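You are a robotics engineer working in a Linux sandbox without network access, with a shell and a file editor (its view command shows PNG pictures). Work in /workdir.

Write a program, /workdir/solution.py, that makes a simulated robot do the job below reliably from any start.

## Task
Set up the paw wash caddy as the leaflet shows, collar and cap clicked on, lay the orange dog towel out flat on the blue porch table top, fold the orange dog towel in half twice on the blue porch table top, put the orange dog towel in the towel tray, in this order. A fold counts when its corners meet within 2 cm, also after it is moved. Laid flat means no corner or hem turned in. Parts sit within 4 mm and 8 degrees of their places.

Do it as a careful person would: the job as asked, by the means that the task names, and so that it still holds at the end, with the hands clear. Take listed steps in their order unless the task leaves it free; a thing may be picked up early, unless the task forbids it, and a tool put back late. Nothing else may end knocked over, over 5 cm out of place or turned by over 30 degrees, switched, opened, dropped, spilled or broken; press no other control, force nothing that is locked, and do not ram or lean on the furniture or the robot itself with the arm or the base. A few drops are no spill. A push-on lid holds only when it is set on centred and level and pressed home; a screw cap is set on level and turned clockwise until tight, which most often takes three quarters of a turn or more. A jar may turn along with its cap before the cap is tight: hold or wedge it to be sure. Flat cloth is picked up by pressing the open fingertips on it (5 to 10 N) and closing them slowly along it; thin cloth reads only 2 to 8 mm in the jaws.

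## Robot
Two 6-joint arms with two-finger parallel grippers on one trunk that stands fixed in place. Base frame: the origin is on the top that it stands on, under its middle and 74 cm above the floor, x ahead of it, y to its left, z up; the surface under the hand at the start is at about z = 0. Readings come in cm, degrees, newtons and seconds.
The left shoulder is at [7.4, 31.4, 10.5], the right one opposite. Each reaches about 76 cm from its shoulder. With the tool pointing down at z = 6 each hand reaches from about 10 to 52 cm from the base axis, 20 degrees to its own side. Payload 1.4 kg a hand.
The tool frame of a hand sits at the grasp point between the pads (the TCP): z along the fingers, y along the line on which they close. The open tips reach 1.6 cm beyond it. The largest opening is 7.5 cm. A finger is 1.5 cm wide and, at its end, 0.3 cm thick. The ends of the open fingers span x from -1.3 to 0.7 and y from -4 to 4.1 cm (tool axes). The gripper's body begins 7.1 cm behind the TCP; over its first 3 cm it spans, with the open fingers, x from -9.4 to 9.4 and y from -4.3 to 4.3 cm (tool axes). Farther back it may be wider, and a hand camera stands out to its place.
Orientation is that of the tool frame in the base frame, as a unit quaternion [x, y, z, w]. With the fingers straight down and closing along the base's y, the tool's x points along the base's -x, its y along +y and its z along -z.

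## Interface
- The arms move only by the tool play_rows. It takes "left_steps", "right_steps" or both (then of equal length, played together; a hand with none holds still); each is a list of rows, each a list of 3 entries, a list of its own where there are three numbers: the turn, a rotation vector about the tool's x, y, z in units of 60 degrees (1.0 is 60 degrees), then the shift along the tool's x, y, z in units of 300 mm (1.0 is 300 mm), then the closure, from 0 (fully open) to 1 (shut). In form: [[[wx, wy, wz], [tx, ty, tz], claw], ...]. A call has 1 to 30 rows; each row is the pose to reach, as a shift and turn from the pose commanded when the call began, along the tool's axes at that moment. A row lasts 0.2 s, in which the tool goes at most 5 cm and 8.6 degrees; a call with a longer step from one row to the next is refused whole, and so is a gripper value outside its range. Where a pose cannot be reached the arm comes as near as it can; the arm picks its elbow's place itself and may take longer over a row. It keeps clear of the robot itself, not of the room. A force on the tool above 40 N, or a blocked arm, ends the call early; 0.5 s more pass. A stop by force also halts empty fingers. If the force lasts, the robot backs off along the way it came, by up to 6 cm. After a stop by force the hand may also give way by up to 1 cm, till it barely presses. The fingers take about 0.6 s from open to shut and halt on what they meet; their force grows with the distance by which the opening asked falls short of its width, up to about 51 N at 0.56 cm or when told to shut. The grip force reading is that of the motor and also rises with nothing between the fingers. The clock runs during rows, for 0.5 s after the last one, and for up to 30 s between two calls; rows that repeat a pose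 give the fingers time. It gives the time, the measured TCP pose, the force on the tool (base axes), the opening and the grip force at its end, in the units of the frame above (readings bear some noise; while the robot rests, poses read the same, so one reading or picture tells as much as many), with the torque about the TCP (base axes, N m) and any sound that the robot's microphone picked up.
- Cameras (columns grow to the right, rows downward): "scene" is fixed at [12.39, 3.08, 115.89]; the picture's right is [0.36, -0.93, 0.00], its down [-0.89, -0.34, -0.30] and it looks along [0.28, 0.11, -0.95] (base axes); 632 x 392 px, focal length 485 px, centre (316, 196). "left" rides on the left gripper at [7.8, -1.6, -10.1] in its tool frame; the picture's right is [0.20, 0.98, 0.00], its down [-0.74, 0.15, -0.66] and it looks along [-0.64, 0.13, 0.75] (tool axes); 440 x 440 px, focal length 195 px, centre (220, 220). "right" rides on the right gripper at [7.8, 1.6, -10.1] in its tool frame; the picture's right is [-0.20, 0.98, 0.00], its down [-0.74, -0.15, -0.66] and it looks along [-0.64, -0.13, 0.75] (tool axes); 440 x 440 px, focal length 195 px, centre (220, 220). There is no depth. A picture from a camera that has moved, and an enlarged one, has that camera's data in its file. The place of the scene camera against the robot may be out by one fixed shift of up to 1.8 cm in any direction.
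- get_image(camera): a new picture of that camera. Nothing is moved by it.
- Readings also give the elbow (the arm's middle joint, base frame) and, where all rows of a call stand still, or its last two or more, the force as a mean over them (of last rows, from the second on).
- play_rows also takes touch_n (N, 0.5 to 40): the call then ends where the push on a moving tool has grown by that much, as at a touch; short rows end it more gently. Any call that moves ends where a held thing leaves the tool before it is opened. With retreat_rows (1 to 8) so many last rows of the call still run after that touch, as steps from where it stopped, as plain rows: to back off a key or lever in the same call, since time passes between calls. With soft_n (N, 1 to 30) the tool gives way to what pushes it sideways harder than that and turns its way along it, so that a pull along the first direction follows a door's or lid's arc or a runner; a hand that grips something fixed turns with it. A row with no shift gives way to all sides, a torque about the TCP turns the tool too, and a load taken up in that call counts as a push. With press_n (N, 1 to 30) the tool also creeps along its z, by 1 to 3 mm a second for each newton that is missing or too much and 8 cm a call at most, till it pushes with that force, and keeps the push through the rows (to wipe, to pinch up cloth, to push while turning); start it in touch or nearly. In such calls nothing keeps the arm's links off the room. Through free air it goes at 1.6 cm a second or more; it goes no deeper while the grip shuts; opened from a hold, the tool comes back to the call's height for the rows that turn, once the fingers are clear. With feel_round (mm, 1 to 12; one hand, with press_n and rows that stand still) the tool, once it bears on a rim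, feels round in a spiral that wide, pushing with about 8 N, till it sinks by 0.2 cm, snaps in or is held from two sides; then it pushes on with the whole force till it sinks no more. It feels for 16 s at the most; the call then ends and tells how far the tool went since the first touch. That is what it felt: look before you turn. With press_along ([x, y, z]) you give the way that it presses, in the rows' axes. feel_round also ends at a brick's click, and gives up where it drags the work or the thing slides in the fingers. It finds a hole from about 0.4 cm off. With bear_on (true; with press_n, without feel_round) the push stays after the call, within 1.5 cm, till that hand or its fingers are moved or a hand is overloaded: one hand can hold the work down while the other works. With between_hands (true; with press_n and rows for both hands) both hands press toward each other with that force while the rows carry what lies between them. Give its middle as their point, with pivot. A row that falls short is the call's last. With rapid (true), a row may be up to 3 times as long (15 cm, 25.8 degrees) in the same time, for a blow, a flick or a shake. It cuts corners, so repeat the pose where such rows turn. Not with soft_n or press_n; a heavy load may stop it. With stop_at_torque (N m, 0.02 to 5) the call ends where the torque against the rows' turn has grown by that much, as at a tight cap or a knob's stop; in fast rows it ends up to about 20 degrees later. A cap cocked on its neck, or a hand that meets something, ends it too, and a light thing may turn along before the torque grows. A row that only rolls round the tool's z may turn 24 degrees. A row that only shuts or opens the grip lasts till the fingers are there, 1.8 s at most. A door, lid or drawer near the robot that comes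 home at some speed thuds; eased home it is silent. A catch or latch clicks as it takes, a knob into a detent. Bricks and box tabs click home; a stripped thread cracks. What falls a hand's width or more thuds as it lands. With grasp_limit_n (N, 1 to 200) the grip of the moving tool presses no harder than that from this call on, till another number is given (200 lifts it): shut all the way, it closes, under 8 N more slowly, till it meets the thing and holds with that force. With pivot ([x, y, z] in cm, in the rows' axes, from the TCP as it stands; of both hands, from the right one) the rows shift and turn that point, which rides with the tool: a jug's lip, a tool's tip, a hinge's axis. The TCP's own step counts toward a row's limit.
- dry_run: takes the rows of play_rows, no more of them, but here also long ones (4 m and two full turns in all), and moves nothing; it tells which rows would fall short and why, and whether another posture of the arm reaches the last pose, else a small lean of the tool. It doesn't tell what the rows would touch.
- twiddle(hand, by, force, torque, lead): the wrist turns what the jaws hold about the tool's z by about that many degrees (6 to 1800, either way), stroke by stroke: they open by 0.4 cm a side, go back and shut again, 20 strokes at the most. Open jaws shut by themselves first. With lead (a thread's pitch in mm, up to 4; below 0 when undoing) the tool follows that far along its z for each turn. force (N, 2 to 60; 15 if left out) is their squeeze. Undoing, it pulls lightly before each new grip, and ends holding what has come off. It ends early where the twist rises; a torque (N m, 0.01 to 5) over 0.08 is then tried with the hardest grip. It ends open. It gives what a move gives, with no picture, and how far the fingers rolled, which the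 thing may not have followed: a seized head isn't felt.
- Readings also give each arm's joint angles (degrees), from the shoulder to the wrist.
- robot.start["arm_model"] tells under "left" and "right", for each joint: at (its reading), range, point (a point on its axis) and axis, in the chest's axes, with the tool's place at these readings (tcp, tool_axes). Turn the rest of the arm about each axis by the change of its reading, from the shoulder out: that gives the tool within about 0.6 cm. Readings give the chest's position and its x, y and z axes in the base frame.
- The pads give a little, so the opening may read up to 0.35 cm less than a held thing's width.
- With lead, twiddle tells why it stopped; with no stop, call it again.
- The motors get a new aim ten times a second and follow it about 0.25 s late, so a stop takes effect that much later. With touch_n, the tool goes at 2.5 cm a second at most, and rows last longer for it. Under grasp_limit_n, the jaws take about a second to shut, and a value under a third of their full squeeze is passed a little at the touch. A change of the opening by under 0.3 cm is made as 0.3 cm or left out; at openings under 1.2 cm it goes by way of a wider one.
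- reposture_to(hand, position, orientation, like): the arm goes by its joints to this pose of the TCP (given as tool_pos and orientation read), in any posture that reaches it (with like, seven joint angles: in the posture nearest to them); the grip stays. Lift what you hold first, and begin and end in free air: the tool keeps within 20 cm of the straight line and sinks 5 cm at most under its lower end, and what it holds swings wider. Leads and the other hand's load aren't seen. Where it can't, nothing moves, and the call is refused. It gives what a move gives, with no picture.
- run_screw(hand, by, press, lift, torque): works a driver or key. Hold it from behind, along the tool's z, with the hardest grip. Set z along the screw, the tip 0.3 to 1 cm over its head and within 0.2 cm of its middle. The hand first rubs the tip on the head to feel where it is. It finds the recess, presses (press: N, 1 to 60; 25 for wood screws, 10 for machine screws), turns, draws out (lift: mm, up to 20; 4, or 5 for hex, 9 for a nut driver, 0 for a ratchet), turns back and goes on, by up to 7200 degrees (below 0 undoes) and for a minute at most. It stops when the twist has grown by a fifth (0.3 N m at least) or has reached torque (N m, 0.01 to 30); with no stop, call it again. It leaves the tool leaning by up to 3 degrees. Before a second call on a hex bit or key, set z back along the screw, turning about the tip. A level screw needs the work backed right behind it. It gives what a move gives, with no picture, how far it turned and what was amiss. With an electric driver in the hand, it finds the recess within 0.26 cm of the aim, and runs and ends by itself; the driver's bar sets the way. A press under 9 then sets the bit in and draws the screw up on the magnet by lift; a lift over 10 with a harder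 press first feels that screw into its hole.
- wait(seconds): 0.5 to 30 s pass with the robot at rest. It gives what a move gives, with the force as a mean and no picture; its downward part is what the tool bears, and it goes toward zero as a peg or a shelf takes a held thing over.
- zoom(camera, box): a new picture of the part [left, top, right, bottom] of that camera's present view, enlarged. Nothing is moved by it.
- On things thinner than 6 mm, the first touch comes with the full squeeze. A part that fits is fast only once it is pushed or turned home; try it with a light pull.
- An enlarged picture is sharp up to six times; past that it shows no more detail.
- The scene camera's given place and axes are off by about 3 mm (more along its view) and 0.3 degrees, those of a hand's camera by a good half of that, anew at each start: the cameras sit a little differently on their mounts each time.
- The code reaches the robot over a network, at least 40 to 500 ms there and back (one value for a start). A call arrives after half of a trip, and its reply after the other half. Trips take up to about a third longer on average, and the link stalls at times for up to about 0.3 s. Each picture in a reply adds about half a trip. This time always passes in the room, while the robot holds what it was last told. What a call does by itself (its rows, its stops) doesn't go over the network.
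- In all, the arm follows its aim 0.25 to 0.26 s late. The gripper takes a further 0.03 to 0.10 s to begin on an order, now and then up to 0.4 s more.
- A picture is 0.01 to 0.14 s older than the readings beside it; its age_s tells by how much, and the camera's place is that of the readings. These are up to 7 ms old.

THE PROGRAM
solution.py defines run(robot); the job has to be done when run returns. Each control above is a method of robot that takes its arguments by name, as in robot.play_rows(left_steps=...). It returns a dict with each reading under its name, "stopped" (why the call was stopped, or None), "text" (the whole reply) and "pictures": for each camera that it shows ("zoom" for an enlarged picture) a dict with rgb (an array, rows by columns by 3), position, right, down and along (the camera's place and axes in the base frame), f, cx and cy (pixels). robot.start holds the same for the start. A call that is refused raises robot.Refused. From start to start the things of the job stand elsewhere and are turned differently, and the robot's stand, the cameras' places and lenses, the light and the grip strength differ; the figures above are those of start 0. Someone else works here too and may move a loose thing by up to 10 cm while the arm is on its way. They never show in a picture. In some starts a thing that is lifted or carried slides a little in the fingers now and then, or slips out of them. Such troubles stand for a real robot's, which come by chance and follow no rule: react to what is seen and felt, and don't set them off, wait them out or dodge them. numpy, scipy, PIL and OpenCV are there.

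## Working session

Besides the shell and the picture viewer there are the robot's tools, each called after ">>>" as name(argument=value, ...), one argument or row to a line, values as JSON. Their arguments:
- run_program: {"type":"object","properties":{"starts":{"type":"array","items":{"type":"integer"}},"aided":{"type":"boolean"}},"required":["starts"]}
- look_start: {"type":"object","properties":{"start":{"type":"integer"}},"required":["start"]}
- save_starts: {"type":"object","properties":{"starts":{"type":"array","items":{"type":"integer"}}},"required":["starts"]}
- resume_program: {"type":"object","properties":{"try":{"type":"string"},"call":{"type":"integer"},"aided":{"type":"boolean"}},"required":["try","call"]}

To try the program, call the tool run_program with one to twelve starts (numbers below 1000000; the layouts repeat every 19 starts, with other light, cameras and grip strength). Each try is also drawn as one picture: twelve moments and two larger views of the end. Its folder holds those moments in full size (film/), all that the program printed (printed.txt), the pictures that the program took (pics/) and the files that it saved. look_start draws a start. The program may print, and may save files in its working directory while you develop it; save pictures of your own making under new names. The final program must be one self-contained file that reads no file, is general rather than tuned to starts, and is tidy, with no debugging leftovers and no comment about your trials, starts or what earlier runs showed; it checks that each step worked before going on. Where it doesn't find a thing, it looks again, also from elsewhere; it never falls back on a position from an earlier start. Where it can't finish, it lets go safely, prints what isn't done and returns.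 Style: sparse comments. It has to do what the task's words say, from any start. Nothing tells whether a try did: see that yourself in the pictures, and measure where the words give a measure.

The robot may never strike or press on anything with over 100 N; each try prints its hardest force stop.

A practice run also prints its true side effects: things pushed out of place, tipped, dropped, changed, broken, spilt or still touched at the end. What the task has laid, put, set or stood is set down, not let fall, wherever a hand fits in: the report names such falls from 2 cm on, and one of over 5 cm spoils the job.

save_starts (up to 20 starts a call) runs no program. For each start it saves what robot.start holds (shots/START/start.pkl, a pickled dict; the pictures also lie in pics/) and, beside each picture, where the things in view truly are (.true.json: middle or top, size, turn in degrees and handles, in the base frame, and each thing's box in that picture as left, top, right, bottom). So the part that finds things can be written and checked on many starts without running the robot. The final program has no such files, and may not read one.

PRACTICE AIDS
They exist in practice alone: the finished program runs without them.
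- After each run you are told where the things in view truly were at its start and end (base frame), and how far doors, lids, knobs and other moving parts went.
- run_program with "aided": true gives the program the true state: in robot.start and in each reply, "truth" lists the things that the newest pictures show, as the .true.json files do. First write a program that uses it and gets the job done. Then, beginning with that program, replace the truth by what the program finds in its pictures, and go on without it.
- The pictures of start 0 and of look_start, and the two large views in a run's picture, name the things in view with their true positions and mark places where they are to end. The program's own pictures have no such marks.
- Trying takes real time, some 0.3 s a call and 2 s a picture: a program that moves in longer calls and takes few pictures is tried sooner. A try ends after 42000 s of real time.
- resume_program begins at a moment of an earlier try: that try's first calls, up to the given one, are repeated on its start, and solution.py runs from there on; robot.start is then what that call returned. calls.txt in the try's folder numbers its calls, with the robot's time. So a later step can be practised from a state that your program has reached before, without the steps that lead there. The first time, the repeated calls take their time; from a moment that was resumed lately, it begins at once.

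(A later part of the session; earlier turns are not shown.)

```bash
cd /workdir && cat src/q_spread.py src/g_towel.py
```

```text
ALONG, ACROSS = vec(1, 0, 0), vec(0, 1, 0)
HANG = 30.0
THICK = 0.58
TILT = -1.5


class Spreader(Draper):
    """Lays the towel out flat: again and again it is lifted by two corners, pulled taut and laid down."""

    def choose_place(self):
        """The middle of the flat towel's near hem: by the table's edge, between the caddy and the tray."""
        self.park(self.arms, TOWEL_AREA)
        X = grid((8, 34), (-10, 24), 0.25).reshape(137, -1, 3)
        eye = self.overlook(self.left, X[::8, 40])
        e = self.evidence(eye)
        uv = e.view.project(X)
        t = sample(tints(e.view.rgb), uv) - self.tables[eye.side if eye else 'scene']
        votes = sample(e.free, uv) * np.sign(t[..., 1] - t[..., 0] + 0.2)
        self.edge = X[0, np.argmin(np.cumsum(votes.sum(0))), 0]
        between = (self.outline('caddy')[:, 1].min() + self.outline('tray')[:, 1].max()) / 2
        self.home = vec(np.clip(self.edge + 2.5, 20.5, 26), between, 0)
        dbg('edge', self.edge, self.home)  #DBG
        self.posts['towel'] = (37, 0, 32, 5.5)

    def lay_route(self, outward, margin, half):
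        """Where the middle between the hands passes: first where the towel is pulled taut, then aslant down to the top."""
        if outward:
            start, end = (vec(x, self.home[1], 0) for x in (max(21.0, self.home[0] - 1), max(51.5, self.home[0] + 29)))
        else:
            start, end = self.home + 31 * ALONG, self.home + margin * ALONG + max(0.0, half + 4 - LONG / 2) * ACROSS
        steps = (0.33 * outward, HANG - outward), (0, 27.5), (0.16, 22.5), (0.53, 11), (0.83, 3), (1, 0.9)
        return [start + t * (end - start) + z * UP for t, z in steps]

    def comb_route(self):
        """A way outward on which the lower hem first sinks past the table's edge and is then drawn up over it."""
        x, end = max(16.0, self.edge - 3), self.lay_route(True, 0, 0)[-1]
        return [vec(d, end[1], z) for d, z in ((x + 7, 28.5), (x + 2.5, 25), (x, 19), (x + 9, 20), (end[0] - 14, 13), (end[0] - 5, 4))] + [end]

    def apart(self, poses):
        """The least distance between the two arms with the hands at these poses."""
        postures = {arm: arm.ik(T, margin=0) for arm, T in poses.items()}
        (a, r), (b, s) = (join(self.hand(arm, q, SPAN), arm.links(q)) for arm, q in postures.items())
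        return (np.linalg.norm(a[:, None] - b, axis=2) - r[:, None] - s).min()

    def can_lay(self, arm, R, route):
        """Tells if the hand, turned by R, gets along the route and keeps clear of things at its end."""
        route = [c + arm.out * 18.5 * ACROSS for c in route]
        if any(abs(wrap(heading(-R[:, 0]) - arm.bearing(p))) > 100 for p in route):
            return False
        try:
            path = [arm.ik(self.leaning(arm, p, R)) for p in route[:3] + route[-2:]]
        except Failed:
            return False
        return self.clear(arm, path, 2.0, ['towel']) > 0.3

    def hanging(self, stops, turns):
        """Poses for both hands. stops: (middle, half the distance of the hands, how far their line is still to turn)."""
        return {arm: [self.leaning(arm, c + arm.out * h * toward(90 - a), about(UP, -a) @ turns[arm]) for c, h, a in stops]
                for arm in self.arms}

    def lift_route(self, tips, outward):
        """The stops from these two points of the towel up to where it is pulled taut."""
        middle, line = tips.mean(0), tips[0] - tips[1]
        half, swing = np.hypot(*line[:2]) / 2, 90 - heading(line)
        top = self.lay_route(outward, 0, half)[0]
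        away = max(0.0, 27 - tips[:, 0].min()) * ALONG
        lifted = middle + away + (HANG - 6) * UP
        return ([(c, half, swing) for c in (middle + 4 * UP, middle + 0.7 * away + 14 * UP, lifted)]
                + [(lifted + t * (top - lifted), half, (1 - t) * swing) for t in (0.33, 0.67, 1)])

    def plan_lift(self, sheet, ends, whim):
        """Pinches at these two corners from which the towel can be laid, or None."""
        ends = sorted(ends, key=lambda p: -p[1])
        far, v = np.linalg.norm(ends[0] - ends[1]), unit(ends[0] - ends[1])
        outward = (sheet.middle - ends[0]) @ square_to(v) > 4 and far < LONG + 2
        grasps, turns = {}, {}
        for arm, tip in zip(self.arms, ends):
            options = []
            for off in sorted((0, 20, -20, 45, -45, 70, -70), key=lambda a: abs(a) + 100 * whim * self.dice.normal()):
                way = toward(heading(arm.out * v) + off)
                p = sheet.pinch_spot(tip, way, SPAN, self.edge + 2)
                for rating, R in [] if p is None else self.stances(arm, p + SPAN / 2 * way, way, TILT, 0)[:4]:
                    level = hand_pose(p, heading(-R[:, 0]) + 90 - heading(v), 0)[:3, :3]
                    if self.can_lay(arm, level, self.lay_route(outward, 3, 18.5)):
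                        options.append((rating - 0.012 * abs(off) - 0.3 * np.linalg.norm(p + SPAN / 2 * way - tip), (p, R, way), level))
                        break
                if options and max(o[0] for o in options) > 0.2 - 2 * whim:
                    break
            if not options or max(o[0] for o in options) < -2.5:
                return None
            _, grasps[arm], turns[arm] = max(options, key=lambda o: o[0])
        stops = self.lift_route(np.array([p for p, _, _ in grasps.values()]), outward)
        try:
            poses = self.hanging(stops + [(self.lay_route(outward, 5, 0)[-1], stops[0][1] + 1, 0)], turns)
        except Failed:
            return None
        if min(self.apart(dict(zip(poses, pair))) for pair in zip(*poses.values())) < 4.5:
            return None
        return grasps, turns, outward

    def hang_and_lay(self, grasps, turns, outward, margin):
        """Gives how thick the cloth was in each hand."""
        left, right = self.arms
        self.hover(grasps, SPAN)
        self.pinch(grasps)
        thickness = {arm: arm.opening for arm in self.arms}
        stops = self.lift_route(np.array([self.tip(left), self.tip(right)]), outward)
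        top, half, swing = stops[-1][0], stops[0][1], stops[0][2]
        self.carry(self.hanging(stops, turns), 3.5)
        while half < 22:
            asked = half + 1.8
            self.carry(self.hanging([(top, asked, 0)], turns), 1.0)
            half = (self.tip(left) - self.tip(right))[1] / 2
            dbg('stretch', round(asked, 1), round(half, 1), left.force[1], right.force[1], left.opening, right.opening)  #DBG
            if half < asked - 0.8:
                break
        route = self.comb_route()
        long_hem = stops[0][1] > 14.5 and 15.8 < half < 19.6
        if outward and long_hem and self.edge > 17.5 and all(self.can_lay(arm, turns[arm], route) for arm in self.arms):
            half = min(half - 0.5, 19)
            dbg('comb')  #DBG
        else:
            half = min(half - 0.5, 19) if outward else half - 0.5
            route = self.lay_route(outward, margin, half)[1:]
        self.carry(self.hanging([(c, half, 0) for c in route], turns), 2.8)
        self.let_go({arm: about(UP, swing) @ grasps[arm][2] for arm in self.arms})
        return thickness

    def lies_ready(self, sheet):
        if not sheet.is_flat():
            return False
        near = sheet.corners()[[0, 3]] - self.home - np.outer([1, -1], LONG / 2 * ACROSS)
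        return -2 < near[:, 0].min() and near[:, 0].max() < 10 and np.ptp(near[:, 0]) < 4 and np.abs(near[:, 1]).max() < 2.8

    def fetch(self, sheet, whim):
        """Lifts the towel by one corner and draws it out where both hands reach it."""
        options = []
        spots = [tip + t * (sheet.middle - tip) for tip, _, _ in sheet.tips() for t in (0, 0.35)]
        for tip, arm, way in itertools.product(spots, self.arms, map(toward, range(0, 360, 45))):
            p = sheet.pinch_spot(tip, way, SPAN, self.edge + 2)
            for rating, R in [] if p is None else self.stances(arm, p + SPAN / 2 * way, way, TILT, 0)[:1]:
                if rating > -2.5:
                    options.append((rating + 0.05 * np.linalg.norm(p - sheet.middle) - 0.3 * np.linalg.norm(p - tip)
                                    + whim * self.dice.normal(), arm, (p, R, way)))
        if not options:
            raise Failed('the towel is out of reach')
        _, arm, grasp = max(options, key=lambda o: o[0])
        self.hover({arm: grasp}, SPAN)
        self.pinch({arm: grasp})
        top = self.home + 26 * ALONG - 4 * arm.out * ACROSS + HANG * UP
        away = max(0.0, 27 - grasp[0][0]) * ALONG
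        self.lead_through({arm: [grasp[0] + t * away + z * UP for t, z in ((0, 4), (0.7, 14), (1, HANG - 6))]}, {arm: grasp[1]}, 3.0)
        self.lead_through({arm: [top]}, {arm: hand_pose(top, arm.bearing(top), 0)[:3, :3]}, 3.0)
        self.free_hands()

    def next_lift(self, sheet, shunned, whim):
        """Lifts the towel by the best two corners in reach. shunned: spots that did no good, each with its weight."""
        def blame(p):
            return sum(weight for spot, weight in shunned if np.linalg.norm(spot - p) < 6.5)

        again = np.interp(sheet.area / LONG / SHORT, [0.65, 0.8], [3, 0.5])
        pairs = [(rating + whim * self.dice.normal() - blame(p) - blame(q) - again * (blame(p) * blame(q) > 0),
                  sorted((p, q), key=lambda c: -c[1])) for rating, p, q in sheet.pairs()]
        for rating, ends in sorted(pairs, key=lambda o: -o[0])[:10]:
            plan = self.plan_lift(sheet, ends, min(0.5, max(map(blame, ends))))
            dbg('pair', round(rating, 1), *ends, np.linalg.norm(ends[0] - ends[1]), plan and ('outward' if plan[2] else 'toward'))  #DBG
            if plan:
                owed = [blame(p) for p in ends]
                shunned += [(p, 0.3) for p in ends]
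                thickness = self.hang_and_lay(*plan, 3 if rating > 4 and sheet.area > LONG * SHORT / 2 else 5)
                shunned[:] = [(self.tip(arm) * [1, 1, 0] + arm.out * ACROSS, 0.7 * old + (0.6 if thickness[arm] > THICK else 0.15))
                              for arm, old in zip(self.arms, owed)]
                return
        shunned.clear()
        self.fetch(sheet, whim)

    def spread(self):
        shunned = []
        for attempt in range(50):
            try:
                sheet = self.see_towel()
                if self.lies_ready(sheet):
                    return sheet
                dbg_keep(self, 'spread')  #DBG
                self.next_lift(sheet, shunned, np.clip(0.08 * (attempt - 4), 0, 0.7))
            except Failed as why:
                print('Spreading the towel goes on after this:', why)
                dbg('FAILED', why)  #DBG
        raise Failed('the towel does not lie flat')
LONG, SHORT, LAYER = 41.4, 27.3, 0.6


class Sheet:
    """The towel's outline from above, pieced together from views."""
    CELL = 0.15

    def __init__(self, xs, ys):
        self.X = np.stack(np.meshgrid(np.arange(*xs, self.CELL), np.arange(*ys, self.CELL), 0.0), -1)[:, :, 0]
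        self.red = np.zeros(self.X.shape[:2], bool)
        self.steps, self.slope = np.zeros((2, *self.red.shape), np.float32)

    def add(self, e, layers=1):
        """Fills in the cells that this view is the first to show, or shows from more nearly above."""
        uv = np.array([e.view.project(self.X + z * UP) for z in (0.1, LAYER * layers - 0.1)])
        slope = unit(e.view.eye - self.X)[..., 2]
        new = (sample(e.free, uv).min(0) > 0.99) & ((self.X - e.view.eye) @ e.view.T[:3, 2] > 2) & (slope > 1.25 * self.slope)
        self.red[new] = (sample(e.maps['red'], uv).min(0) > 0.5)[new]
        shade = np.log(sample(np.float32(e.view.rgb), uv[1]) + 6).mean(2)
        self.steps[new] = ndimage.gaussian_gradient_magnitude(shade, 2)[new] / self.CELL
        self.slope[new] = slope[new]
        mask = cv2.morphologyEx(self.red.astype(np.uint8), cv2.MORPH_CLOSE, np.ones((5, 5)))
        mask &= cv2.dilate(cv2.erode(mask, np.ones((9, 9))), np.ones((19, 19)))
        contours = cv2.findContours(mask, cv2.RETR_EXTERNAL, cv2.CHAIN_APPROX_NONE)[0]
        rim = max(contours, key=cv2.contourArea, default=np.zeros((1, 1, 2), np.int32))
        mask = cv2.drawContours(0 * mask, [rim], -1, 1, -1)
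        self.area = mask.sum() * self.CELL ** 2
        self.middle = self.X[mask > 0].mean(0)
        self.depth = cv2.distanceTransform(mask, cv2.DIST_L2, 5) * self.CELL
        cells = rim[::-1, 0, 1], rim[::-1, 0, 0]
        self.rim = self.X[cells]
        self.sure, self.plain = (ndimage.binary_erosion(self.slope > least, iterations=3)[cells] for least in (0, STEEP))
        return self

    def at(self, cells, P):
        return sample(cells, (P - self.X[0, 0])[..., :2] / self.CELL)

    def depth_at(self, P):
        return self.at(self.depth, P)

    def roughness(self, tip):
        """How strongly the edges of other layers show near a corner."""
        P = tip + grid((-5, 5), (-5, 5), 0.25)
        return np.percentile(np.r_[0, self.at(self.steps, P)[self.depth_at(P) > 0.9]], 95)

    def along_rim(self, ahead):
        s = np.r_[0, np.cumsum(np.linalg.norm(self.rim - np.roll(self.rim, -1, 0), axis=1))]
        return np.stack([np.interp(s[:-1] + ahead, s[:-1], c, period=s[-1] + 1e-6) for c in self.rim.T], 1)

    def tips(self):
        """The outline's outward corners: (point, angle, whether its sides are in plain view)."""
        a, b = (unit(self.along_rim(s) - self.rim) for s in (3.0, -3.0))
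        angle = np.degrees(np.arctan2(np.cross(a, b)[:, 2], (a * b).sum(1))) % 360
        sharpest = angle == ndimage.minimum_filter1d(angle, 35, mode='wrap')
        plain = ndimage.minimum_filter1d(self.sure, 15, mode='wrap')
        found = []
        for k in np.flatnonzero(sharpest & (angle < 140)):
            if all(np.linalg.norm(self.rim[k] - p) > 2 for p, _, _ in found):
                found.append((self.rim[k], angle[k], plain[k]))
        return found

    def hem(self, start, way, near, far, slack):
        """Fits a straight piece of the outline near the line from `start` along `way`: a point and a direction."""
        P = self.rim[self.sure] - start
        s, off = P @ way, P @ square_to(way)
        tangent = unit(self.along_rim(0.6) - self.along_rim(-0.6))[self.sure]
        on = (s > near) & (s < far) & (np.abs(off) < slack) & (np.abs(tangent @ way) > 0.85)
        if on.sum() * self.CELL < 1.0:
            return None
        s, off = s[on], off[on]
        line = vec(np.median(off), 0)
        for spread in (0.5, 0.25, 0.15):
            w = 1 / (1 + ((off - line[0] - line[1] * s) / spread) ** 2)
            A = np.c_[np.ones(len(s)), s]
            line = np.linalg.solve(A.T @ (A * w[:, None]) + np.diag([0, 8.0]), A.T @ (w * off))
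        return start + line[0] * square_to(way), unit(way + line[1] * square_to(way))

    def corner(self, guess, a, b, slack=1.8, part=(0.6, 6.0)):
        """Where the two hems meet that run from about `guess` along a and b, or None."""
        for slack in (slack, 0.7):
            hems = [self.hem(guess, way, *part, slack) for way in (a, b)]
            if hems[0] is None or hems[1] is None:
                return None
            (p, a), (q, b) = hems
            guess = p + a * np.cross(q - p, b)[2] / np.cross(a, b)[2]
        return guess

    def box(self):
        """The least rectangle round the outline: its corners (near left, far left, far right, near right)."""
        P = cv2.boxPoints(cv2.minAreaRect(self.rim[:, :2].astype(np.float32)))
        P = np.c_[P, np.zeros(4)][np.argsort(-np.arctan2(*(P - P.mean(0)).T[::-1]))]
        ahead = [unit(P[(k + 1) % 4] - P[k])[0] for k in range(4)]
        return np.roll(P, -np.argmax(ahead), 0)

    def corners(self, part=(0.6, 6.0)):
        """The box's corners, each set where its own two hems meet, or None if one of them is missing."""
        P = self.box()
        C = [self.corner(P[k], unit(P[k - 1] - P[k]), unit(P[k - 3] - P[k]), 2.5, part) for k in range(4)]
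        return None if any(c is None for c in C) else np.array(C)

    def is_flat(self):
        """Tells if the outline is that of the whole towel, with no corner or hem turned in."""
        C = self.corners()
        if C is None:
            return False
        lengths = np.sort(np.linalg.norm(C - np.roll(C, 1, 0), axis=1)) - [SHORT, SHORT, LONG, LONG]
        blunt, bent = (9 if P is None else np.linalg.norm(self.rim - P[:, None], axis=2).min(1).max() for P in (C, self.corners((4, 11))))
        dent = np.sort(np.min([(self.rim - C[k]) @ square_to(unit(C[k - 1] - C[k])) for k in range(4)], 0))[-80]
        dbg('flat?', C[:, :2].round(1).tolist(), lengths, round(blunt, 2), round(bent, 2), round(dent, 2), round(self.area / LONG / SHORT, 3))  #DBG
        return ((lengths > [-1.6, -1.1, -2.6, -0.9]).all() and lengths.max() < 2 and blunt < 0.8 and bent < 1.45 and dent < 1.3
                and self.area > 0.96 * LONG * SHORT)

    def ledge(self):
        """How far within the outline the hems of upper layers lie."""
        return np.sort(np.r_[np.zeros(30), self.depth[self.steps > 0.35]])[-30]

    def is_folded(self, long, short):
        """Tells if the outline is a rectangle of about this size, its long sides from left to right."""
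        C = self.corners()
        if C is None:
            return False
        more = np.linalg.norm(C - np.roll(C, 1, 0), axis=1) - [long, short, long, short]
        dbg('folded?', C[:, :2].round(1).tolist(), more, round(self.area / long / short, 3), 'ledge', round(self.ledge(), 1))  #DBG
        return more.min() > -2.5 and (more < [2.2, 1.6, 2.2, 1.6]).all() and self.area > 0.88 * long * short

    def pairs(self):
        """Pairs of corners to lift the towel by, rated: far apart is good, the ends of a hem that lies on top are best."""
        tips = [(p, np.interp(angle, [20, 40, 70, 80, 102, 112, 135], [0.5, 0.75, 0.85, 1, 1, 0.7, 0.2]) * (1 if plain else 0.7)
                 * np.interp(self.roughness(p), [0.2, 0.6], [1, 0.8])) for p, angle, plain in self.tips()]
        edges = np.float32(ndimage.maximum_filter((self.depth > 0) & ((self.depth < 0.3) | (self.steps > 0.22)), 9))
        t = np.linspace(0.1, 0.9, 24)
        bends = np.array(list(itertools.product(*[(-3, -1.5, 0, 1.5, 3)] * 2, (-6, 0, 6)))) @ [1 - t, t, t * (1 - t)]
        heaped = np.interp(self.area / LONG / SHORT, [0.4, 0.55], [1, 0.4])
        out = []
        for (p, a), (q, b) in itertools.combinations(tips, 2):
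            far = np.linalg.norm(p - q)
            if far > 14:
                seam = self.at(edges, p + t[:, None] * (q - p) + bends[..., None] * square_to(unit(q - p))).mean(1).max()
                hem = np.interp(far, [20, 26, 30, 37, 42.5, 44.5], [0, 0.4, 0.45, 1, 1, 0]) * ramp(seam, 0.65, 0.95) * a * b
                out.append((heaped * far / 10 + (a + b) / 2 + 3 * hem, p, q))
        return out

    def pinch_spot(self, tip, way, span, edge):
        """The point nearest to a corner for one fingertip such that the other, `span` along `way`, is on cloth too."""
        P = tip + grid((-8, 8), (-8, 8), 0.25)
        P = P[(self.depth_at(P + span * way) > 0.9) & (self.depth_at(P) > 1.5) & (self.depth_at(P + span / 2 * way) > 1.3)
              & (P[:, 0] + min(0, span * way[0]) > edge)]
        return P[np.linalg.norm(P + span / 2 * way - tip, axis=1).argmin()] if len(P) else None
```

```bash
cd /workdir && cat tools/cyc2.py && cat /tmp/opt.py && python3 tools/cyc2.py 145 | cut -c1-170 | head -120
```

```text
"""cyc2.py RUNGLOB: one line per fold cycle (real run logs)"""
import sys,re,glob,ast,numpy as np
np.set_printoptions(suppress=True,precision=1,floatmode='fixed',linewidth=250,sign='+')
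def mx(c): return np.linalg.norm(c[:,None,:2]-c[:,:2],axis=2).max()
def cycles(pat):
  out=[]
  for R in sorted(glob.glob('/workdir/runs/'+pat+'*')):
    cur=None; lifts=0; t0=0; st=None
    for l in open(R+'/log.txt'):
        h=re.match(r'\[(\d+) t=(\d+) r=(\d+)\]',l)
        if not h: continue
        if '] edge ' in l: t0=int(h[3])
        if '] pair ' in l and ('outward' in l or 'toward' in l): lifts+=1; st='spread'
        m=re.search(r'TOWEL (\w+) (\[\[.*\]\]) top (\S+)',l)
        if m:
            c=np.array(ast.literal_eval(m.group(2))); name=m.group(1)
            if name=='flat':
                order=[int(np.argmax((c-c.mean(0))[:,:2]@d)) for d in ([-1,1],[1,1],[1,-1],[-1,-1])]
                cur=dict(run=R,call=int(h[1]),lifts=lifts,secs=int(h[3])-t0,grips={},holds={},fail=[],stack={},order=order); out.append(cur); lifts=0
            if name in('flat','half','quarter','tray'): st=name; key=name
            else: key=st+'_'+name
            if cur is not None: cur[key]=c[order]; cur[key+'_call']=int(h[1]); cur[key+'_top']=float(m[3])
        if cur is None or st=='spread': continue
        m=re.search(r'\] grip (.*)',l)
        if m: cur['grips'][st]=m[1]
        m=re.search(r'\] holds (.*)',l)
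        if m: cur['holds'][st]=m[1]
        m=re.search(r'STACK .*\]\] (\[.*\]) breadth (\S+)',l)
        if m: cur['stack'].setdefault(st,[]).append((np.array(m[1][1:-1].split(),float),float(m[2])))
        m=re.search(r'FAILED (.*)',l)
        if m: cur['fail'].append(m[1]); t0=int(h[3])
  return out
def H(o): h=o['half'][:,:2]; return max(np.linalg.norm(h[0]-h[1]),np.linalg.norm(h[3]-h[2]))
if __name__=='__main__':
  for o in cycles(sys.argv[1]):
    s='%s %4d L%2d %4ds'%(o['run'][-3:],o['call'],o['lifts'],o['secs'])
    if 'half' in o:
        h=o['half'][:,:2]; s+=' H %.1f %s%s'%(H(o),h[0]-h[1],h[3]-h[2])
    if 'quarter' in o:
        Q=o['quarter'][:,:2]; s+=' Q %.1f'%mx(Q)
    if 'tray' in o:
        T=o['tray'][:,:2]@np.array([[0,1],[-1,0]]); s+=' T %.1f d%s%s%s g%s'%(mx(T),*((T[[0,1,3]]-T[2])-(Q[[0,1,3]]-Q[2])),o['grips'].get('quarter'))
    print(s.replace('[+','[').replace(' +',' '),(o['fail'] or ['ok'])[-1][-12:])
import sys; sys.path.insert(0,'/workdir/tools')
from cyc2 import *
import itertools
a=np.radians(33); W=np.array([[-np.sin(a),np.cos(a),0],[np.cos(a),np.sin(a),0],[0,0,1]])
ROT=np.array([[0,1,0],[-1,0,0],[0,0,1]]); L=[2,3,0,1]
cs=[o for o in cycles('145') if 'tray' in o]
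Q=np.array([o['quarter'][L]@W.T for o in cs])[...,:2]; T=np.array([o['tray'][L]@ROT@W.T for o in cs])[...,:2]
Q-=Q.mean(1,keepdims=True); T-=T.mean(1,keepdims=True)
np.set_printoptions(precision=2)
print('Q mean',Q.mean(0).T,'sd',Q.std(0).T,'T mean',T.mean(0).T,'sd',T.std(0).T,'drift sd',(T-Q).std(0).T,sep='\n')
ok=lambda X,th=1.88:np.mean([1/(1+np.exp((mx(x)-th)/.07)) for x in X])
print('now',ok(T),'demeaned',ok(T-T.mean(0)),'without B',ok(T[:,:3]),'without C',ok(T[:,1:]))
for name,w in (('AB',[0,0,1,1]),('lin',[0,1/3,2/3,1])):
    w=np.array(w)[:,None]
    print(name,sorted(((round(ok(T+w*[s,l]),2),round(s,1),round(l,1)) for s in np.arange(-2,1,.2) for l in np.arange(-2,1,.2)),reverse=True)[:3])
aq=np.array([o['quarter'][L][:,:2] for o in cycles('145') if 'quarter' in o]); aq-=aq.mean(1,keepdims=True)
print(len(aq),'all Q uv',aq.mean(0).T,aq.std(0).T,ok(aq,2),sep='\n')
w=np.array([0,0,1,1])[:,None]
print(sorted(((round(ok(aq+w*[s,l],2),2),round(s,1),round(l,1)) for s in np.arange(-2,1,.2) for l in np.arange(-2,1,.2)),reverse=True)[:5])
154  388 L 4  392s H 2.4 [2.0 -1.3][-0.2 -0.4]  do not meet
154  513 L 5  354s H 2.1 [1.9 -1.0][0.2 -0.7]  do not meet
154  591 L 2  148s H 2.0 [1.4 -1.4][-0.2 -0.2]  do not meet
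154  735 L 4  487s H 2.3 [1.7 -1.5][0.6 0.0]  do not meet
154  815 L 2  166s H 2.1 [1.7 -1.2][0.0 -0.4]  do not meet
154  896 L 2  159s H 2.0 [0.9 -1.8][0.5 -0.1] Q 1.7 T 1.4 d[-1.1 -0.1][0.0 0.3][-0.6 0.1] g0.9 ok
155  402 L 4  415s H 1.7 [0.7 -0.7][1.5 0.8] Q 2.1  do not meet
155  656 L 7  699s H 1.0 [0.6 -0.8][0.3 -0.4] Q 2.4 not straight
155  791 L 2  306s H 1.8 [0.5 -1.7][-0.2 -0.2] Q 1.3 T 1.3 d[-0.3 -0.1][0.5 -0.0][0.0 -0.5] g0.89 ok
156  528 L 9 1019s H 1.6 [0.6 -1.5][-0.2 -0.1] Q 1.1 T 1.1 d[-1.7 -0.5][-1.1 -0.6][-0.8 -0.3] g0.92 ok
158  370 L 3  312s H 1.5 [0.4 -1.4][-0.5 -0.1] Q 1.2 T 1.9 d[-1.1 -0.1][-0.4 0.2][-0.8 -0.5] g0.9  in the tray
158  577 L 2  267s H 2.3 [0.6 -2.2][-0.2 0.1]  do not meet
158  887 L16 1384s H 2.1 [1.2 -1.7][0.4 -0.1]  do not meet
158  965 L 2  162s H 1.0 [0.5 -0.9][-0.5 0.2] Q 1.3 T 4.2 d[-0.2 -0.0][0.7 1.8][-0.6 -0.8] g0.87  in the tray
158 1485 L19 1865s H 1.7 [0.7 -1.6][-0.3 -0.5] Q 1.4 T 2.2 d[-0.5 -1.5][0.0 -1.6][-0.3 -1.3] g0.87  in the tray
158 1770 L 6  749s H 1.3 [0.4 -1.2][-0.1 -0.1] Q 1.4 T 2.2 d[-2.6 -1.1][-1.9 -1.1][-1.8 -0.8] g0.92  in the tray
158 2033 L 4  676s H 2.7 [2.3 -1.5][0.8 -0.8]  do not meet
158 2165 L 5  534s H 1.1 [0.5 -1.0][0.0 0.0] Q 1.8 T 3.5 d[-0.9 0.0][-1.5 0.7][-1.4 -1.1] g0.85  in the tray
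158 2396 L 2  413s H 2.5 [1.9 -1.7][-0.3 -1.1]  do not meet
158 2459 L 1   81s H 1.9 [0.8 -1.7][0.1 -0.4] Q 1.1 T 2.5 d[-0.2 -0.6][0.6 0.1][-0.6 -0.9] g0.87  in the tray
158 2663 L 2  302s H 2.1 [0.7 -2.0][-0.5 -0.3]  do not meet
158 2748 L 2  214s H 2.0 [0.9 -1.8][-0.1 -0.4]  do not meet
158 2883 L 5  444s H 1.3 [0.5 -1.2][0.1 0.0] Q 1.2 T 2.0 d[0.3 1.3][0.7 0.9][0.7 1.0] g0.83  in the tray
159  564 L13 1295s H 2.0 [1.0 -1.7][-0.1 -0.3] Q 3.3 not straight
159  722 L 3  493s H 1.2 [0.3 -1.2][0.3 0.1] Q 1.7 T 2.3 d[-1.0 -0.5][0.0 0.0][-0.4 -0.7] g0.88  in the tray
159 1022 L 8  752s H 2.1 [0.5 -2.0][-0.1 -0.6]  do not meet
159 1120 L 3  262s ssed the hem
159 1151 L 1   89s H 1.7 [0.4 -1.7][-0.5 -0.8] Q 1.4 T 2.5 d[-1.0 0.8][-0.3 1.0][-0.4 -0.2] g0.88  in the tray
159 1361 L 2  294s H 2.2 [0.6 -2.1][-0.2 -0.7]  do not meet
159 1659 L15 1427s H 1.5 [0.0 -1.5][0.1 -0.1] Q 1.9 T 2.1 d[-0.3 -0.5][-0.3 -0.5][0.2 0.1] g0.88  in the tray
159 1859 L 2  317s H 1.8 [0.3 -1.8][-0.9 0.2] Q 0.9 T 1.9 d[-0.1 1.3][0.2 1.3][0.1 1.0] g0.88  in the tray
159 2096 L 2  603s H 1.9 [0.0 -1.9][0.1 -0.2] Q 2.5  do not meet
159 2363 L 7 1047s H 1.6 [1.1 -1.1][1.2 -0.9] Q 2.2 T 2.2 d[-0.6 0.8][0.1 0.3][-0.1 0.8] g0.88  in the tray
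159 2630 L 5  682s H 0.9 [0.0 -0.9][0.2 -0.1] Q 1.5 T 2.1 d[-0.2 0.9][-0.0 0.6][0.2 0.6] g0.88  in the tray
159 2852 L 3  387s H 1.6 [0.3 -1.6][0.1 -0.6] Q 1.6 T 1.1 d[-1.3 0.1][-1.0 -0.3][-0.5 0.4] g0.91 ok
160  475 L10  900s H 0.5 [0.3 -0.3][0.3 -0.4] Q 3.3  do not meet
160  638 L 3  374s H 1.2 [-0.1 -1.2][0.6 -0.2] Q 2.7 not straight
160  861 L 2  889s H 2.0 [0.4 -2.0][-0.3 0.0]  do not meet
160  974 L 4  316s H 2.2 [1.4 -1.7][-0.2 -0.1]  do not meet
160 1091 L 4  328s H 1.9 [0.7 -1.8][0.2 -0.3] Q 0.9 T 1.4 d[-0.1 -0.9][0.4 -1.1][0.1 -0.9] g0.9  in the tray
160 1332 L 3  466s H 1.8 [0.3 -1.8][0.3 -0.1] Q 1.3 T 4.6 d[0.5 0.8][1.7 2.8][0.3 0.9] g1.02  in the tray
160 1755 L13 1661s H 0.9 [0.1 -0.9][-0.1 0.2] Q 2.1  do not meet
160 2062 L12 1236s H 2.1 [1.5 -1.4][0.0 -0.9] Q 1.6 T 2.1 d[-0.6 2.1][0.1 2.0][0.3 1.5] g0.86  in the tray
160 2300 L 4  676s H 1.4 [0.6 -1.3][0.3 -0.1] Q 1.2 T 2.7 d[1.0 2.0][1.5 1.2][0.3 0.9] g0.82  in the tray
160 2549 L 4  527s H 2.0 [1.5 -1.3][0.4 -0.6]  do not meet
161  386 L 3  311s H 2.1 [1.8 -1.1][0.0 0.2]  do not meet
161  711 L17 1378s H 1.1 [0.2 -1.1][0.2 -0.1] Q 1.6 T 4.4 d[-0.2 1.3][0.9 2.6][-0.1 -0.1] g0.99  in the tray
161  970 L 5  533s H 1.0 [0.7 -0.1][1.0 0.1] Q 2.4  do not meet
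161 1137 L 3  307s H 0.9 [0.3 -0.8][0.2 -0.2] Q 1.5 T 2.1 d[0.1 2.0][0.3 1.7][0.4 1.4] g0.87  in the tray
161 1584 L13 1659s H 0.6 [0.6 -0.1][0.4 0.2] Q 3.5  do not meet
161 1761 L 2  530s H 2.4 [0.1 -2.4][-0.2 0.3]  do not meet
161 1849 L 2  236s H 2.4 [2.0 -1.4][-0.3 -0.5]  do not meet
161 2049 L 6  941s H 2.4 [2.2 -1.0][0.2 -0.2]  do not meet
161 2191 L 6  549s H 1.6 [0.5 -1.5][0.6 -0.2] Q 1.3 T 2.3 d[-1.6 -1.4][-0.6 -0.5][-1.2 -1.3] g0.89  in the tray
161 2542 L 8  972s H 4.1 [3.3 -2.4][1.9 -0.4] not straight
161 2610 L 2  171s H 1.7 [1.4 -1.0][0.4 0.6] Q 1.8 T 4.6 d[1.7 1.7][2.1 2.0][1.7 1.5] g1.03  in the tray
162  472 L 7  793s H 1.7 [0.1 -1.7][-0.4 -0.3] not straight
162  540 L 1   87s H 1.5 [-0.1 -1.5][-0.5 -0.3] Q 2.1 not straight
162  888 L10 1396s H 1.1 [0.3 -1.1][0.0 -0.4] Q 1.6 not straight
162 1246 L12 1136s H 1.1 [0.3 -1.1][0.3 -0.2] not straight
162 1360 L 3  306s H 1.6 [0.3 -1.6][0.0 -0.3] Q 1.1 not straight
162 1533 L 3  474s H 1.7 [-0.1 -1.7][-0.2 -0.5] not straight
162 1597 L 1  106s H 1.2 [0.0 -1.2][-0.2 -0.1] Q 1.9 not straight
162 1805 L 4  633s H 2.0 [-0.2 -2.0][-0.3 -0.4] not straight
162 1869 L 1   90s H 1.6 [-0.3 -1.6][-0.4 -0.3] Q 0.9 not straight
162 2106 L 6  750s H 0.9 [0.1 -0.9][0.0 0.0] not straight
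162 2328 L 6  971s H 1.0 [-0.4 -0.9][-0.1 -0.2] not straight
162 2475 L 5  463s H 1.8 [-0.1 -1.8][-0.2 -0.1] Q 0.8 not straight
162 2726 L 7  853s H 1.0 [-0.2 -1.0][-0.2 -0.1] Q 0.8 not straight
163  449 L 5  522s H 1.3 [0.1 -1.3][-0.4 -0.1] Q 1.8 T 2.9 d[-0.8 0.4][0.0 0.8][-0.4 -0.3] g1.01  in the tray
163  689 L 4  478s H 1.3 [0.9 -0.9][0.2 0.2] Q 1.9 T 1.8 d[-0.5 0.3][0.2 0.2][-0.2 0.7] g1.06  in the tray
163  904 L 2  412s H 1.8 [-0.1 -1.8][-0.3 0.4] Q 2.0  do not meet
163 1181 L 7  864s H 1.1 [0.2 -1.1][0.1 0.0] Q 1.4 T 3.0 d[0.1 0.9][1.0 1.2][-0.0 0.6] g0.91  in the tray
163 1402 L 2  407s H 1.5 [0.4 -1.4][0.2 1.0] Q 1.4  do not meet
163 1587 L 4  493s H 2.0 [-0.6 -1.9][0.2 0.4] Q 1.8 T 3.1 d[-0.5 -0.4][0.8 1.0][-0.3 -0.0] g1.01  in the tray
163 1856 L 3  787s H 2.1 [0.3 -2.1][-0.3 0.2]  do not meet
163 1934 L 2  205s H 2.0 [0.4 -2.0][-0.8 0.1]  do not meet
163 2012 L 2  164s H 1.9 [0.6 -1.8][-0.1 -0.4] Q 1.0 T 2.8 d[0.2 1.4][0.7 2.0][0.5 0.8] g0.89  in the tray
163 2271 L 5  695s H 2.1 [0.3 -2.1][0.2 -0.1]  do not meet
163 2349 L 2  160s H 1.2 [0.4 -1.1][-0.3 0.4] Q 2.4  do not meet
163 2620 L 7  966s H 1.5 [0.2 -1.5][-0.1 0.1] Q 1.9 T 2.3 d[-0.2 -0.2][0.5 -0.2][-0.3 -0.6] g0.86  in the tray
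163 2822 L 2  312s H 1.3 [0.6 -1.2][0.5 -0.2] Q 1.5 T 1.5 d[-0.6 1.2][-0.1 0.6][-0.3 1.1] g0.89 ok
164  370 L 3  285s H 1.8 [1.0 -1.5][0.3 -0.2] Q 1.4 T 1.4 d[-1.5 -0.8][-0.6 -0.5][-0.8 -0.2] g0.94 ok
```

```bash
cd /workdir && cat src/dbg.py | sed -n 1,174p; cat lab/limit.py
```

```text
import pickle, os, json, time as _time
_LOG = open('log.txt', 'w')
_STATE = {'n': 0, 'truth': {}, 't0': _time.time(), 'time': 0}
np.set_printoptions(suppress=True, linewidth=200, precision=2)


def dbg(*a):
    print(f"[{_STATE['n']} t={_STATE['time']:.0f} r={_time.time()-_STATE['t0']:.0f}]", *a, file=_LOG, flush=True)


def dbg_call(body, name, args, reply):
    _STATE['n'] += 1
    _STATE['time'] = reply.get('time', _STATE['time'])
    for t in reply.get('truth', []) or []:
        _STATE['truth'][t['name']] = t
    _STATE['reply'] = reply
    if 'left_moment' in reply:
        _STATE.setdefault('trace', []).append((_STATE['n'], name, [(a.aim.copy(), a.q.copy(), a.force.copy(), np.array(reply[a.side + '_moment']), a.opening) for a in body.arms]))
    known = ('stopped', 'text', 'time', 'truth', 'pictures', 'taken', 'chest position', 'chest axes')
    known += ('stops so far',)
    extra = {k: v for k, v in reply.items() if k not in known and not k.startswith(('left_', 'right_')) and 'joints allow' not in k and 'times; it has' not in k}
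    if reply.get('stopped') or extra:
        dbg('   reply', name, reply.get('stopped'), extra)


def truth(name):
    for k, t in _STATE['truth'].items():
        if name in k:
            return t


def dbg_img(name, img):
    cv2.imwrite(f"d{_STATE['n']:04d}_{name}.jpg", np.ascontiguousarray(img[..., ::-1]), [cv2.IMWRITE_JPEG_QUALITY, 88])


def dbg_save(name, obj):
    pickle.dump(obj, open(f"d{_STATE['n']:04d}_{name}.pkl", 'wb'))


def _register():
    import sys, types
    m = types.ModuleType('<run_path>')
    m.__dict__.update({k: v for k, v in globals().items() if isinstance(v, type)})
    m.__dict__.setdefault('Lab', Folder)
    sys.modules['<run_path>'] = m


def dbg_keep(w, name):
    _register()
    robot, w.robot = w.robot, None
    pickle.dump((w, _STATE['n'], _STATE['truth']), open(f"ck_{name}_{_STATE['n']}.pkl", 'wb'))
    w.robot = robot


def dbg_resume(robot, path, cls=None):
    _register()
    w, _STATE['n'], _STATE['truth'] = pickle.load(open('/workdir/runs/' + path, 'rb'))
    w.robot = robot
    if hasattr(w.survey, 'caddies'):
        w.survey.places = w.survey.__dict__.pop('caddies')
        w.marks, w.index = {'caddy': Caddy(w.filled), 'tray': Tray()}, {'caddy': len(w.survey.places) - 1}
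    if cls:
        w.__class__ = cls
    return w


def dbg_part(name, view, items):
    im = np.ascontiguousarray(view.rgb).copy()
    for part, T in items:
        P = (part.edges if hasattr(part, 'edges') else part.outline)(apply(inv(T), view.eye))[0]
        for u in view.project(apply(T, P)):
            cv2.circle(im, (int(round(u[0] * 4)), int(round(u[1] * 4))), 3, (255, 255, 0), -1, cv2.LINE_AA, 2)
    dbg_img(name, im)


def tilt(T):
    return np.degrees(turn_of(T[:3, :3]))[:2] if abs(T[2, 2]) < 0 else np.degrees(np.arcsin(T[:2, 2]))


def dbg_off(w, name, T):
    t, c = truth({'balm': 'balm stick'}.get(name, name)), truth('caddy')
    if t is None or c is None:
        return None
    return apply(inv(w.caddy), apply(T, PARTS[name].height / 2 * UP)) - (np.array(t['centre']) - np.array(c['centre']) * [1, 1, 0])


def dbg_towel(w, name='', box=None):
    v = w.look(None, box if box is not None else grid((18, 60), (-26, 22), 6, 2.0), 0)
    dbg_img('towel_' + name, v.rgb)
    t = truth('dog towel')
    if t:
        c = np.array(t['own_corners'])
        dbg('towel', name, c.tolist(), 'open', t['lies_open'], 'top', t['top_z'], 'sides', np.linalg.norm(c - np.roll(c, 1, 0), axis=1))
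    return v


def dbg_corners():
    return np.array(truth('dog towel')['own_corners']) * [1, 1, 0] + [.35, .4, 0]


AREA = np.array([(x, y, 2.0) for x in range(22, 59, 6) for y in range(-26, 23, 6)])


def dbg_sheet(w, s, e):
    X = s.X[::2, ::2][int(26/.3):int(90/.3), int(3/.3):int(50/.3)]
    im = np.ascontiguousarray(sample(e.view.rgb, e.view.project(X + 0.3 * UP)))
    px = lambda p: tuple(((p - X[0, 0])[:2] / .3).round().astype(int).tolist())
    for p, k in zip(s.rim[::3], s.sure[::3]):
        if not k:
            cv2.circle(im, px(p), 1, (0, 0, 255), -1)
    for p, a, pl in s.tips():
        cv2.circle(im, px(p), 3, (0, 255, 0), 1)
    dbg_img('sheet', im.transpose(1, 0, 2)[::-1, ::-1])
    t = truth('dog towel')
    if t:
        dbg('towel', np.array(t['own_corners']).tolist(), 'open', t['lies_open'], 'top', t['top_z'])


def dbg_auto(robot, cls):
    import glob
    best = []
    for f in glob.glob('/workdir/runs/*/ck_*.pkl'):
        n = f[:-4].split('_')[-1]
        try:
            times = dict(l.split()[:2] for l in open(os.path.dirname(f) + '/calls.txt') if l[0].isdigit())
            best.append((round(abs(float(times[n]) - robot.start['time']), 1), -os.path.getmtime(f), f))
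        except Exception:
            pass
    d, _, f = min(best)
    w = dbg_resume(robot, f[len('/workdir/runs/'):], cls)
    _STATE['from'] = os.path.basename(f).split('_')[1]
    dbg('resumed', f[len('/workdir/runs/'):], d)
    return w


def dbg_state(w, name, pic=True):
    if pic:
        dbg_img('towel_' + name, w.look(None, grid((20, 54), (-46, 38), 6, 2.0) if name.startswith('tray') else grid((20, 46), (-24, 36), 6, 2.0), 0).rgb)
    t = truth('dog towel')
    if t:
        c = np.array(t['own_corners'])
        dbg('TOWEL', name, c.tolist(), 'top', t['top_z'])
        if name[:4] in ('half', 'quar', 'tray'):
            d = c[:, :2]
            dbg('   A-B', d[0] - d[1], 'D-C', d[3] - d[2], *(('B-C', d[1] - d[2], 'A-D', d[0] - d[3], 'max', np.linalg.norm(d[:, None] - d, axis=2).max().round(2)) if name[:4] != 'half' else ()))


def dbg_corner(view, sheet, seen, z, arm):
    im = np.ascontiguousarray(view.rgb).copy()
    for u in view.project(sheet.rim[sheet.sure][::2] + z * UP):
        cv2.circle(im, (int(u[0]), int(u[1])), 1, (255, 255, 0), -1)
    if seen is not None:
        u = view.project(seen + z * UP)
        cv2.circle(im, (int(u[0]), int(u[1])), 6, (0, 255, 0), 1)
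    dbg_img('corner_' + (arm.side if arm else 'scene'), im)


def dbg_stack(w, name):
    if truth('dog towel'):
        c, arm = dbg_corners().mean(0), w.right
        try:
            w.look_down_on(arm, c)
            v = w.look(arm, c + UP, 6)
            dbg_img('stack_' + name, v.rgb)
            dbg_save('stack_' + name, (v.rgb, v.T, v.f, v.c, np.array(truth('dog towel')['own_corners'])))
        except Failed as why:
            dbg('no stack view', why)


def dbg_round(w, arm, views, c, inward, name):
    t = truth('dog towel')
    dbg('views', name, len(views))
    dbg_save('round_' + name, dict(views=[(0, 0, cv2.imencode('.png', v.rgb)[1], v.T, v.f, v.c) for v in views], c=c, inward=inward,
                                   C=t and np.array(t['own_corners'])))
_see = Folder.see_towel
def _limited(self, *a, **k):
    if not a and (_time.time() - _STATE['t0'] > 11000 or os.path.exists('/tmp/stop')):
        raise RuntimeError('lab time is up')
    return _see(self, *a, **k)
Folder.see_towel = _limited
```

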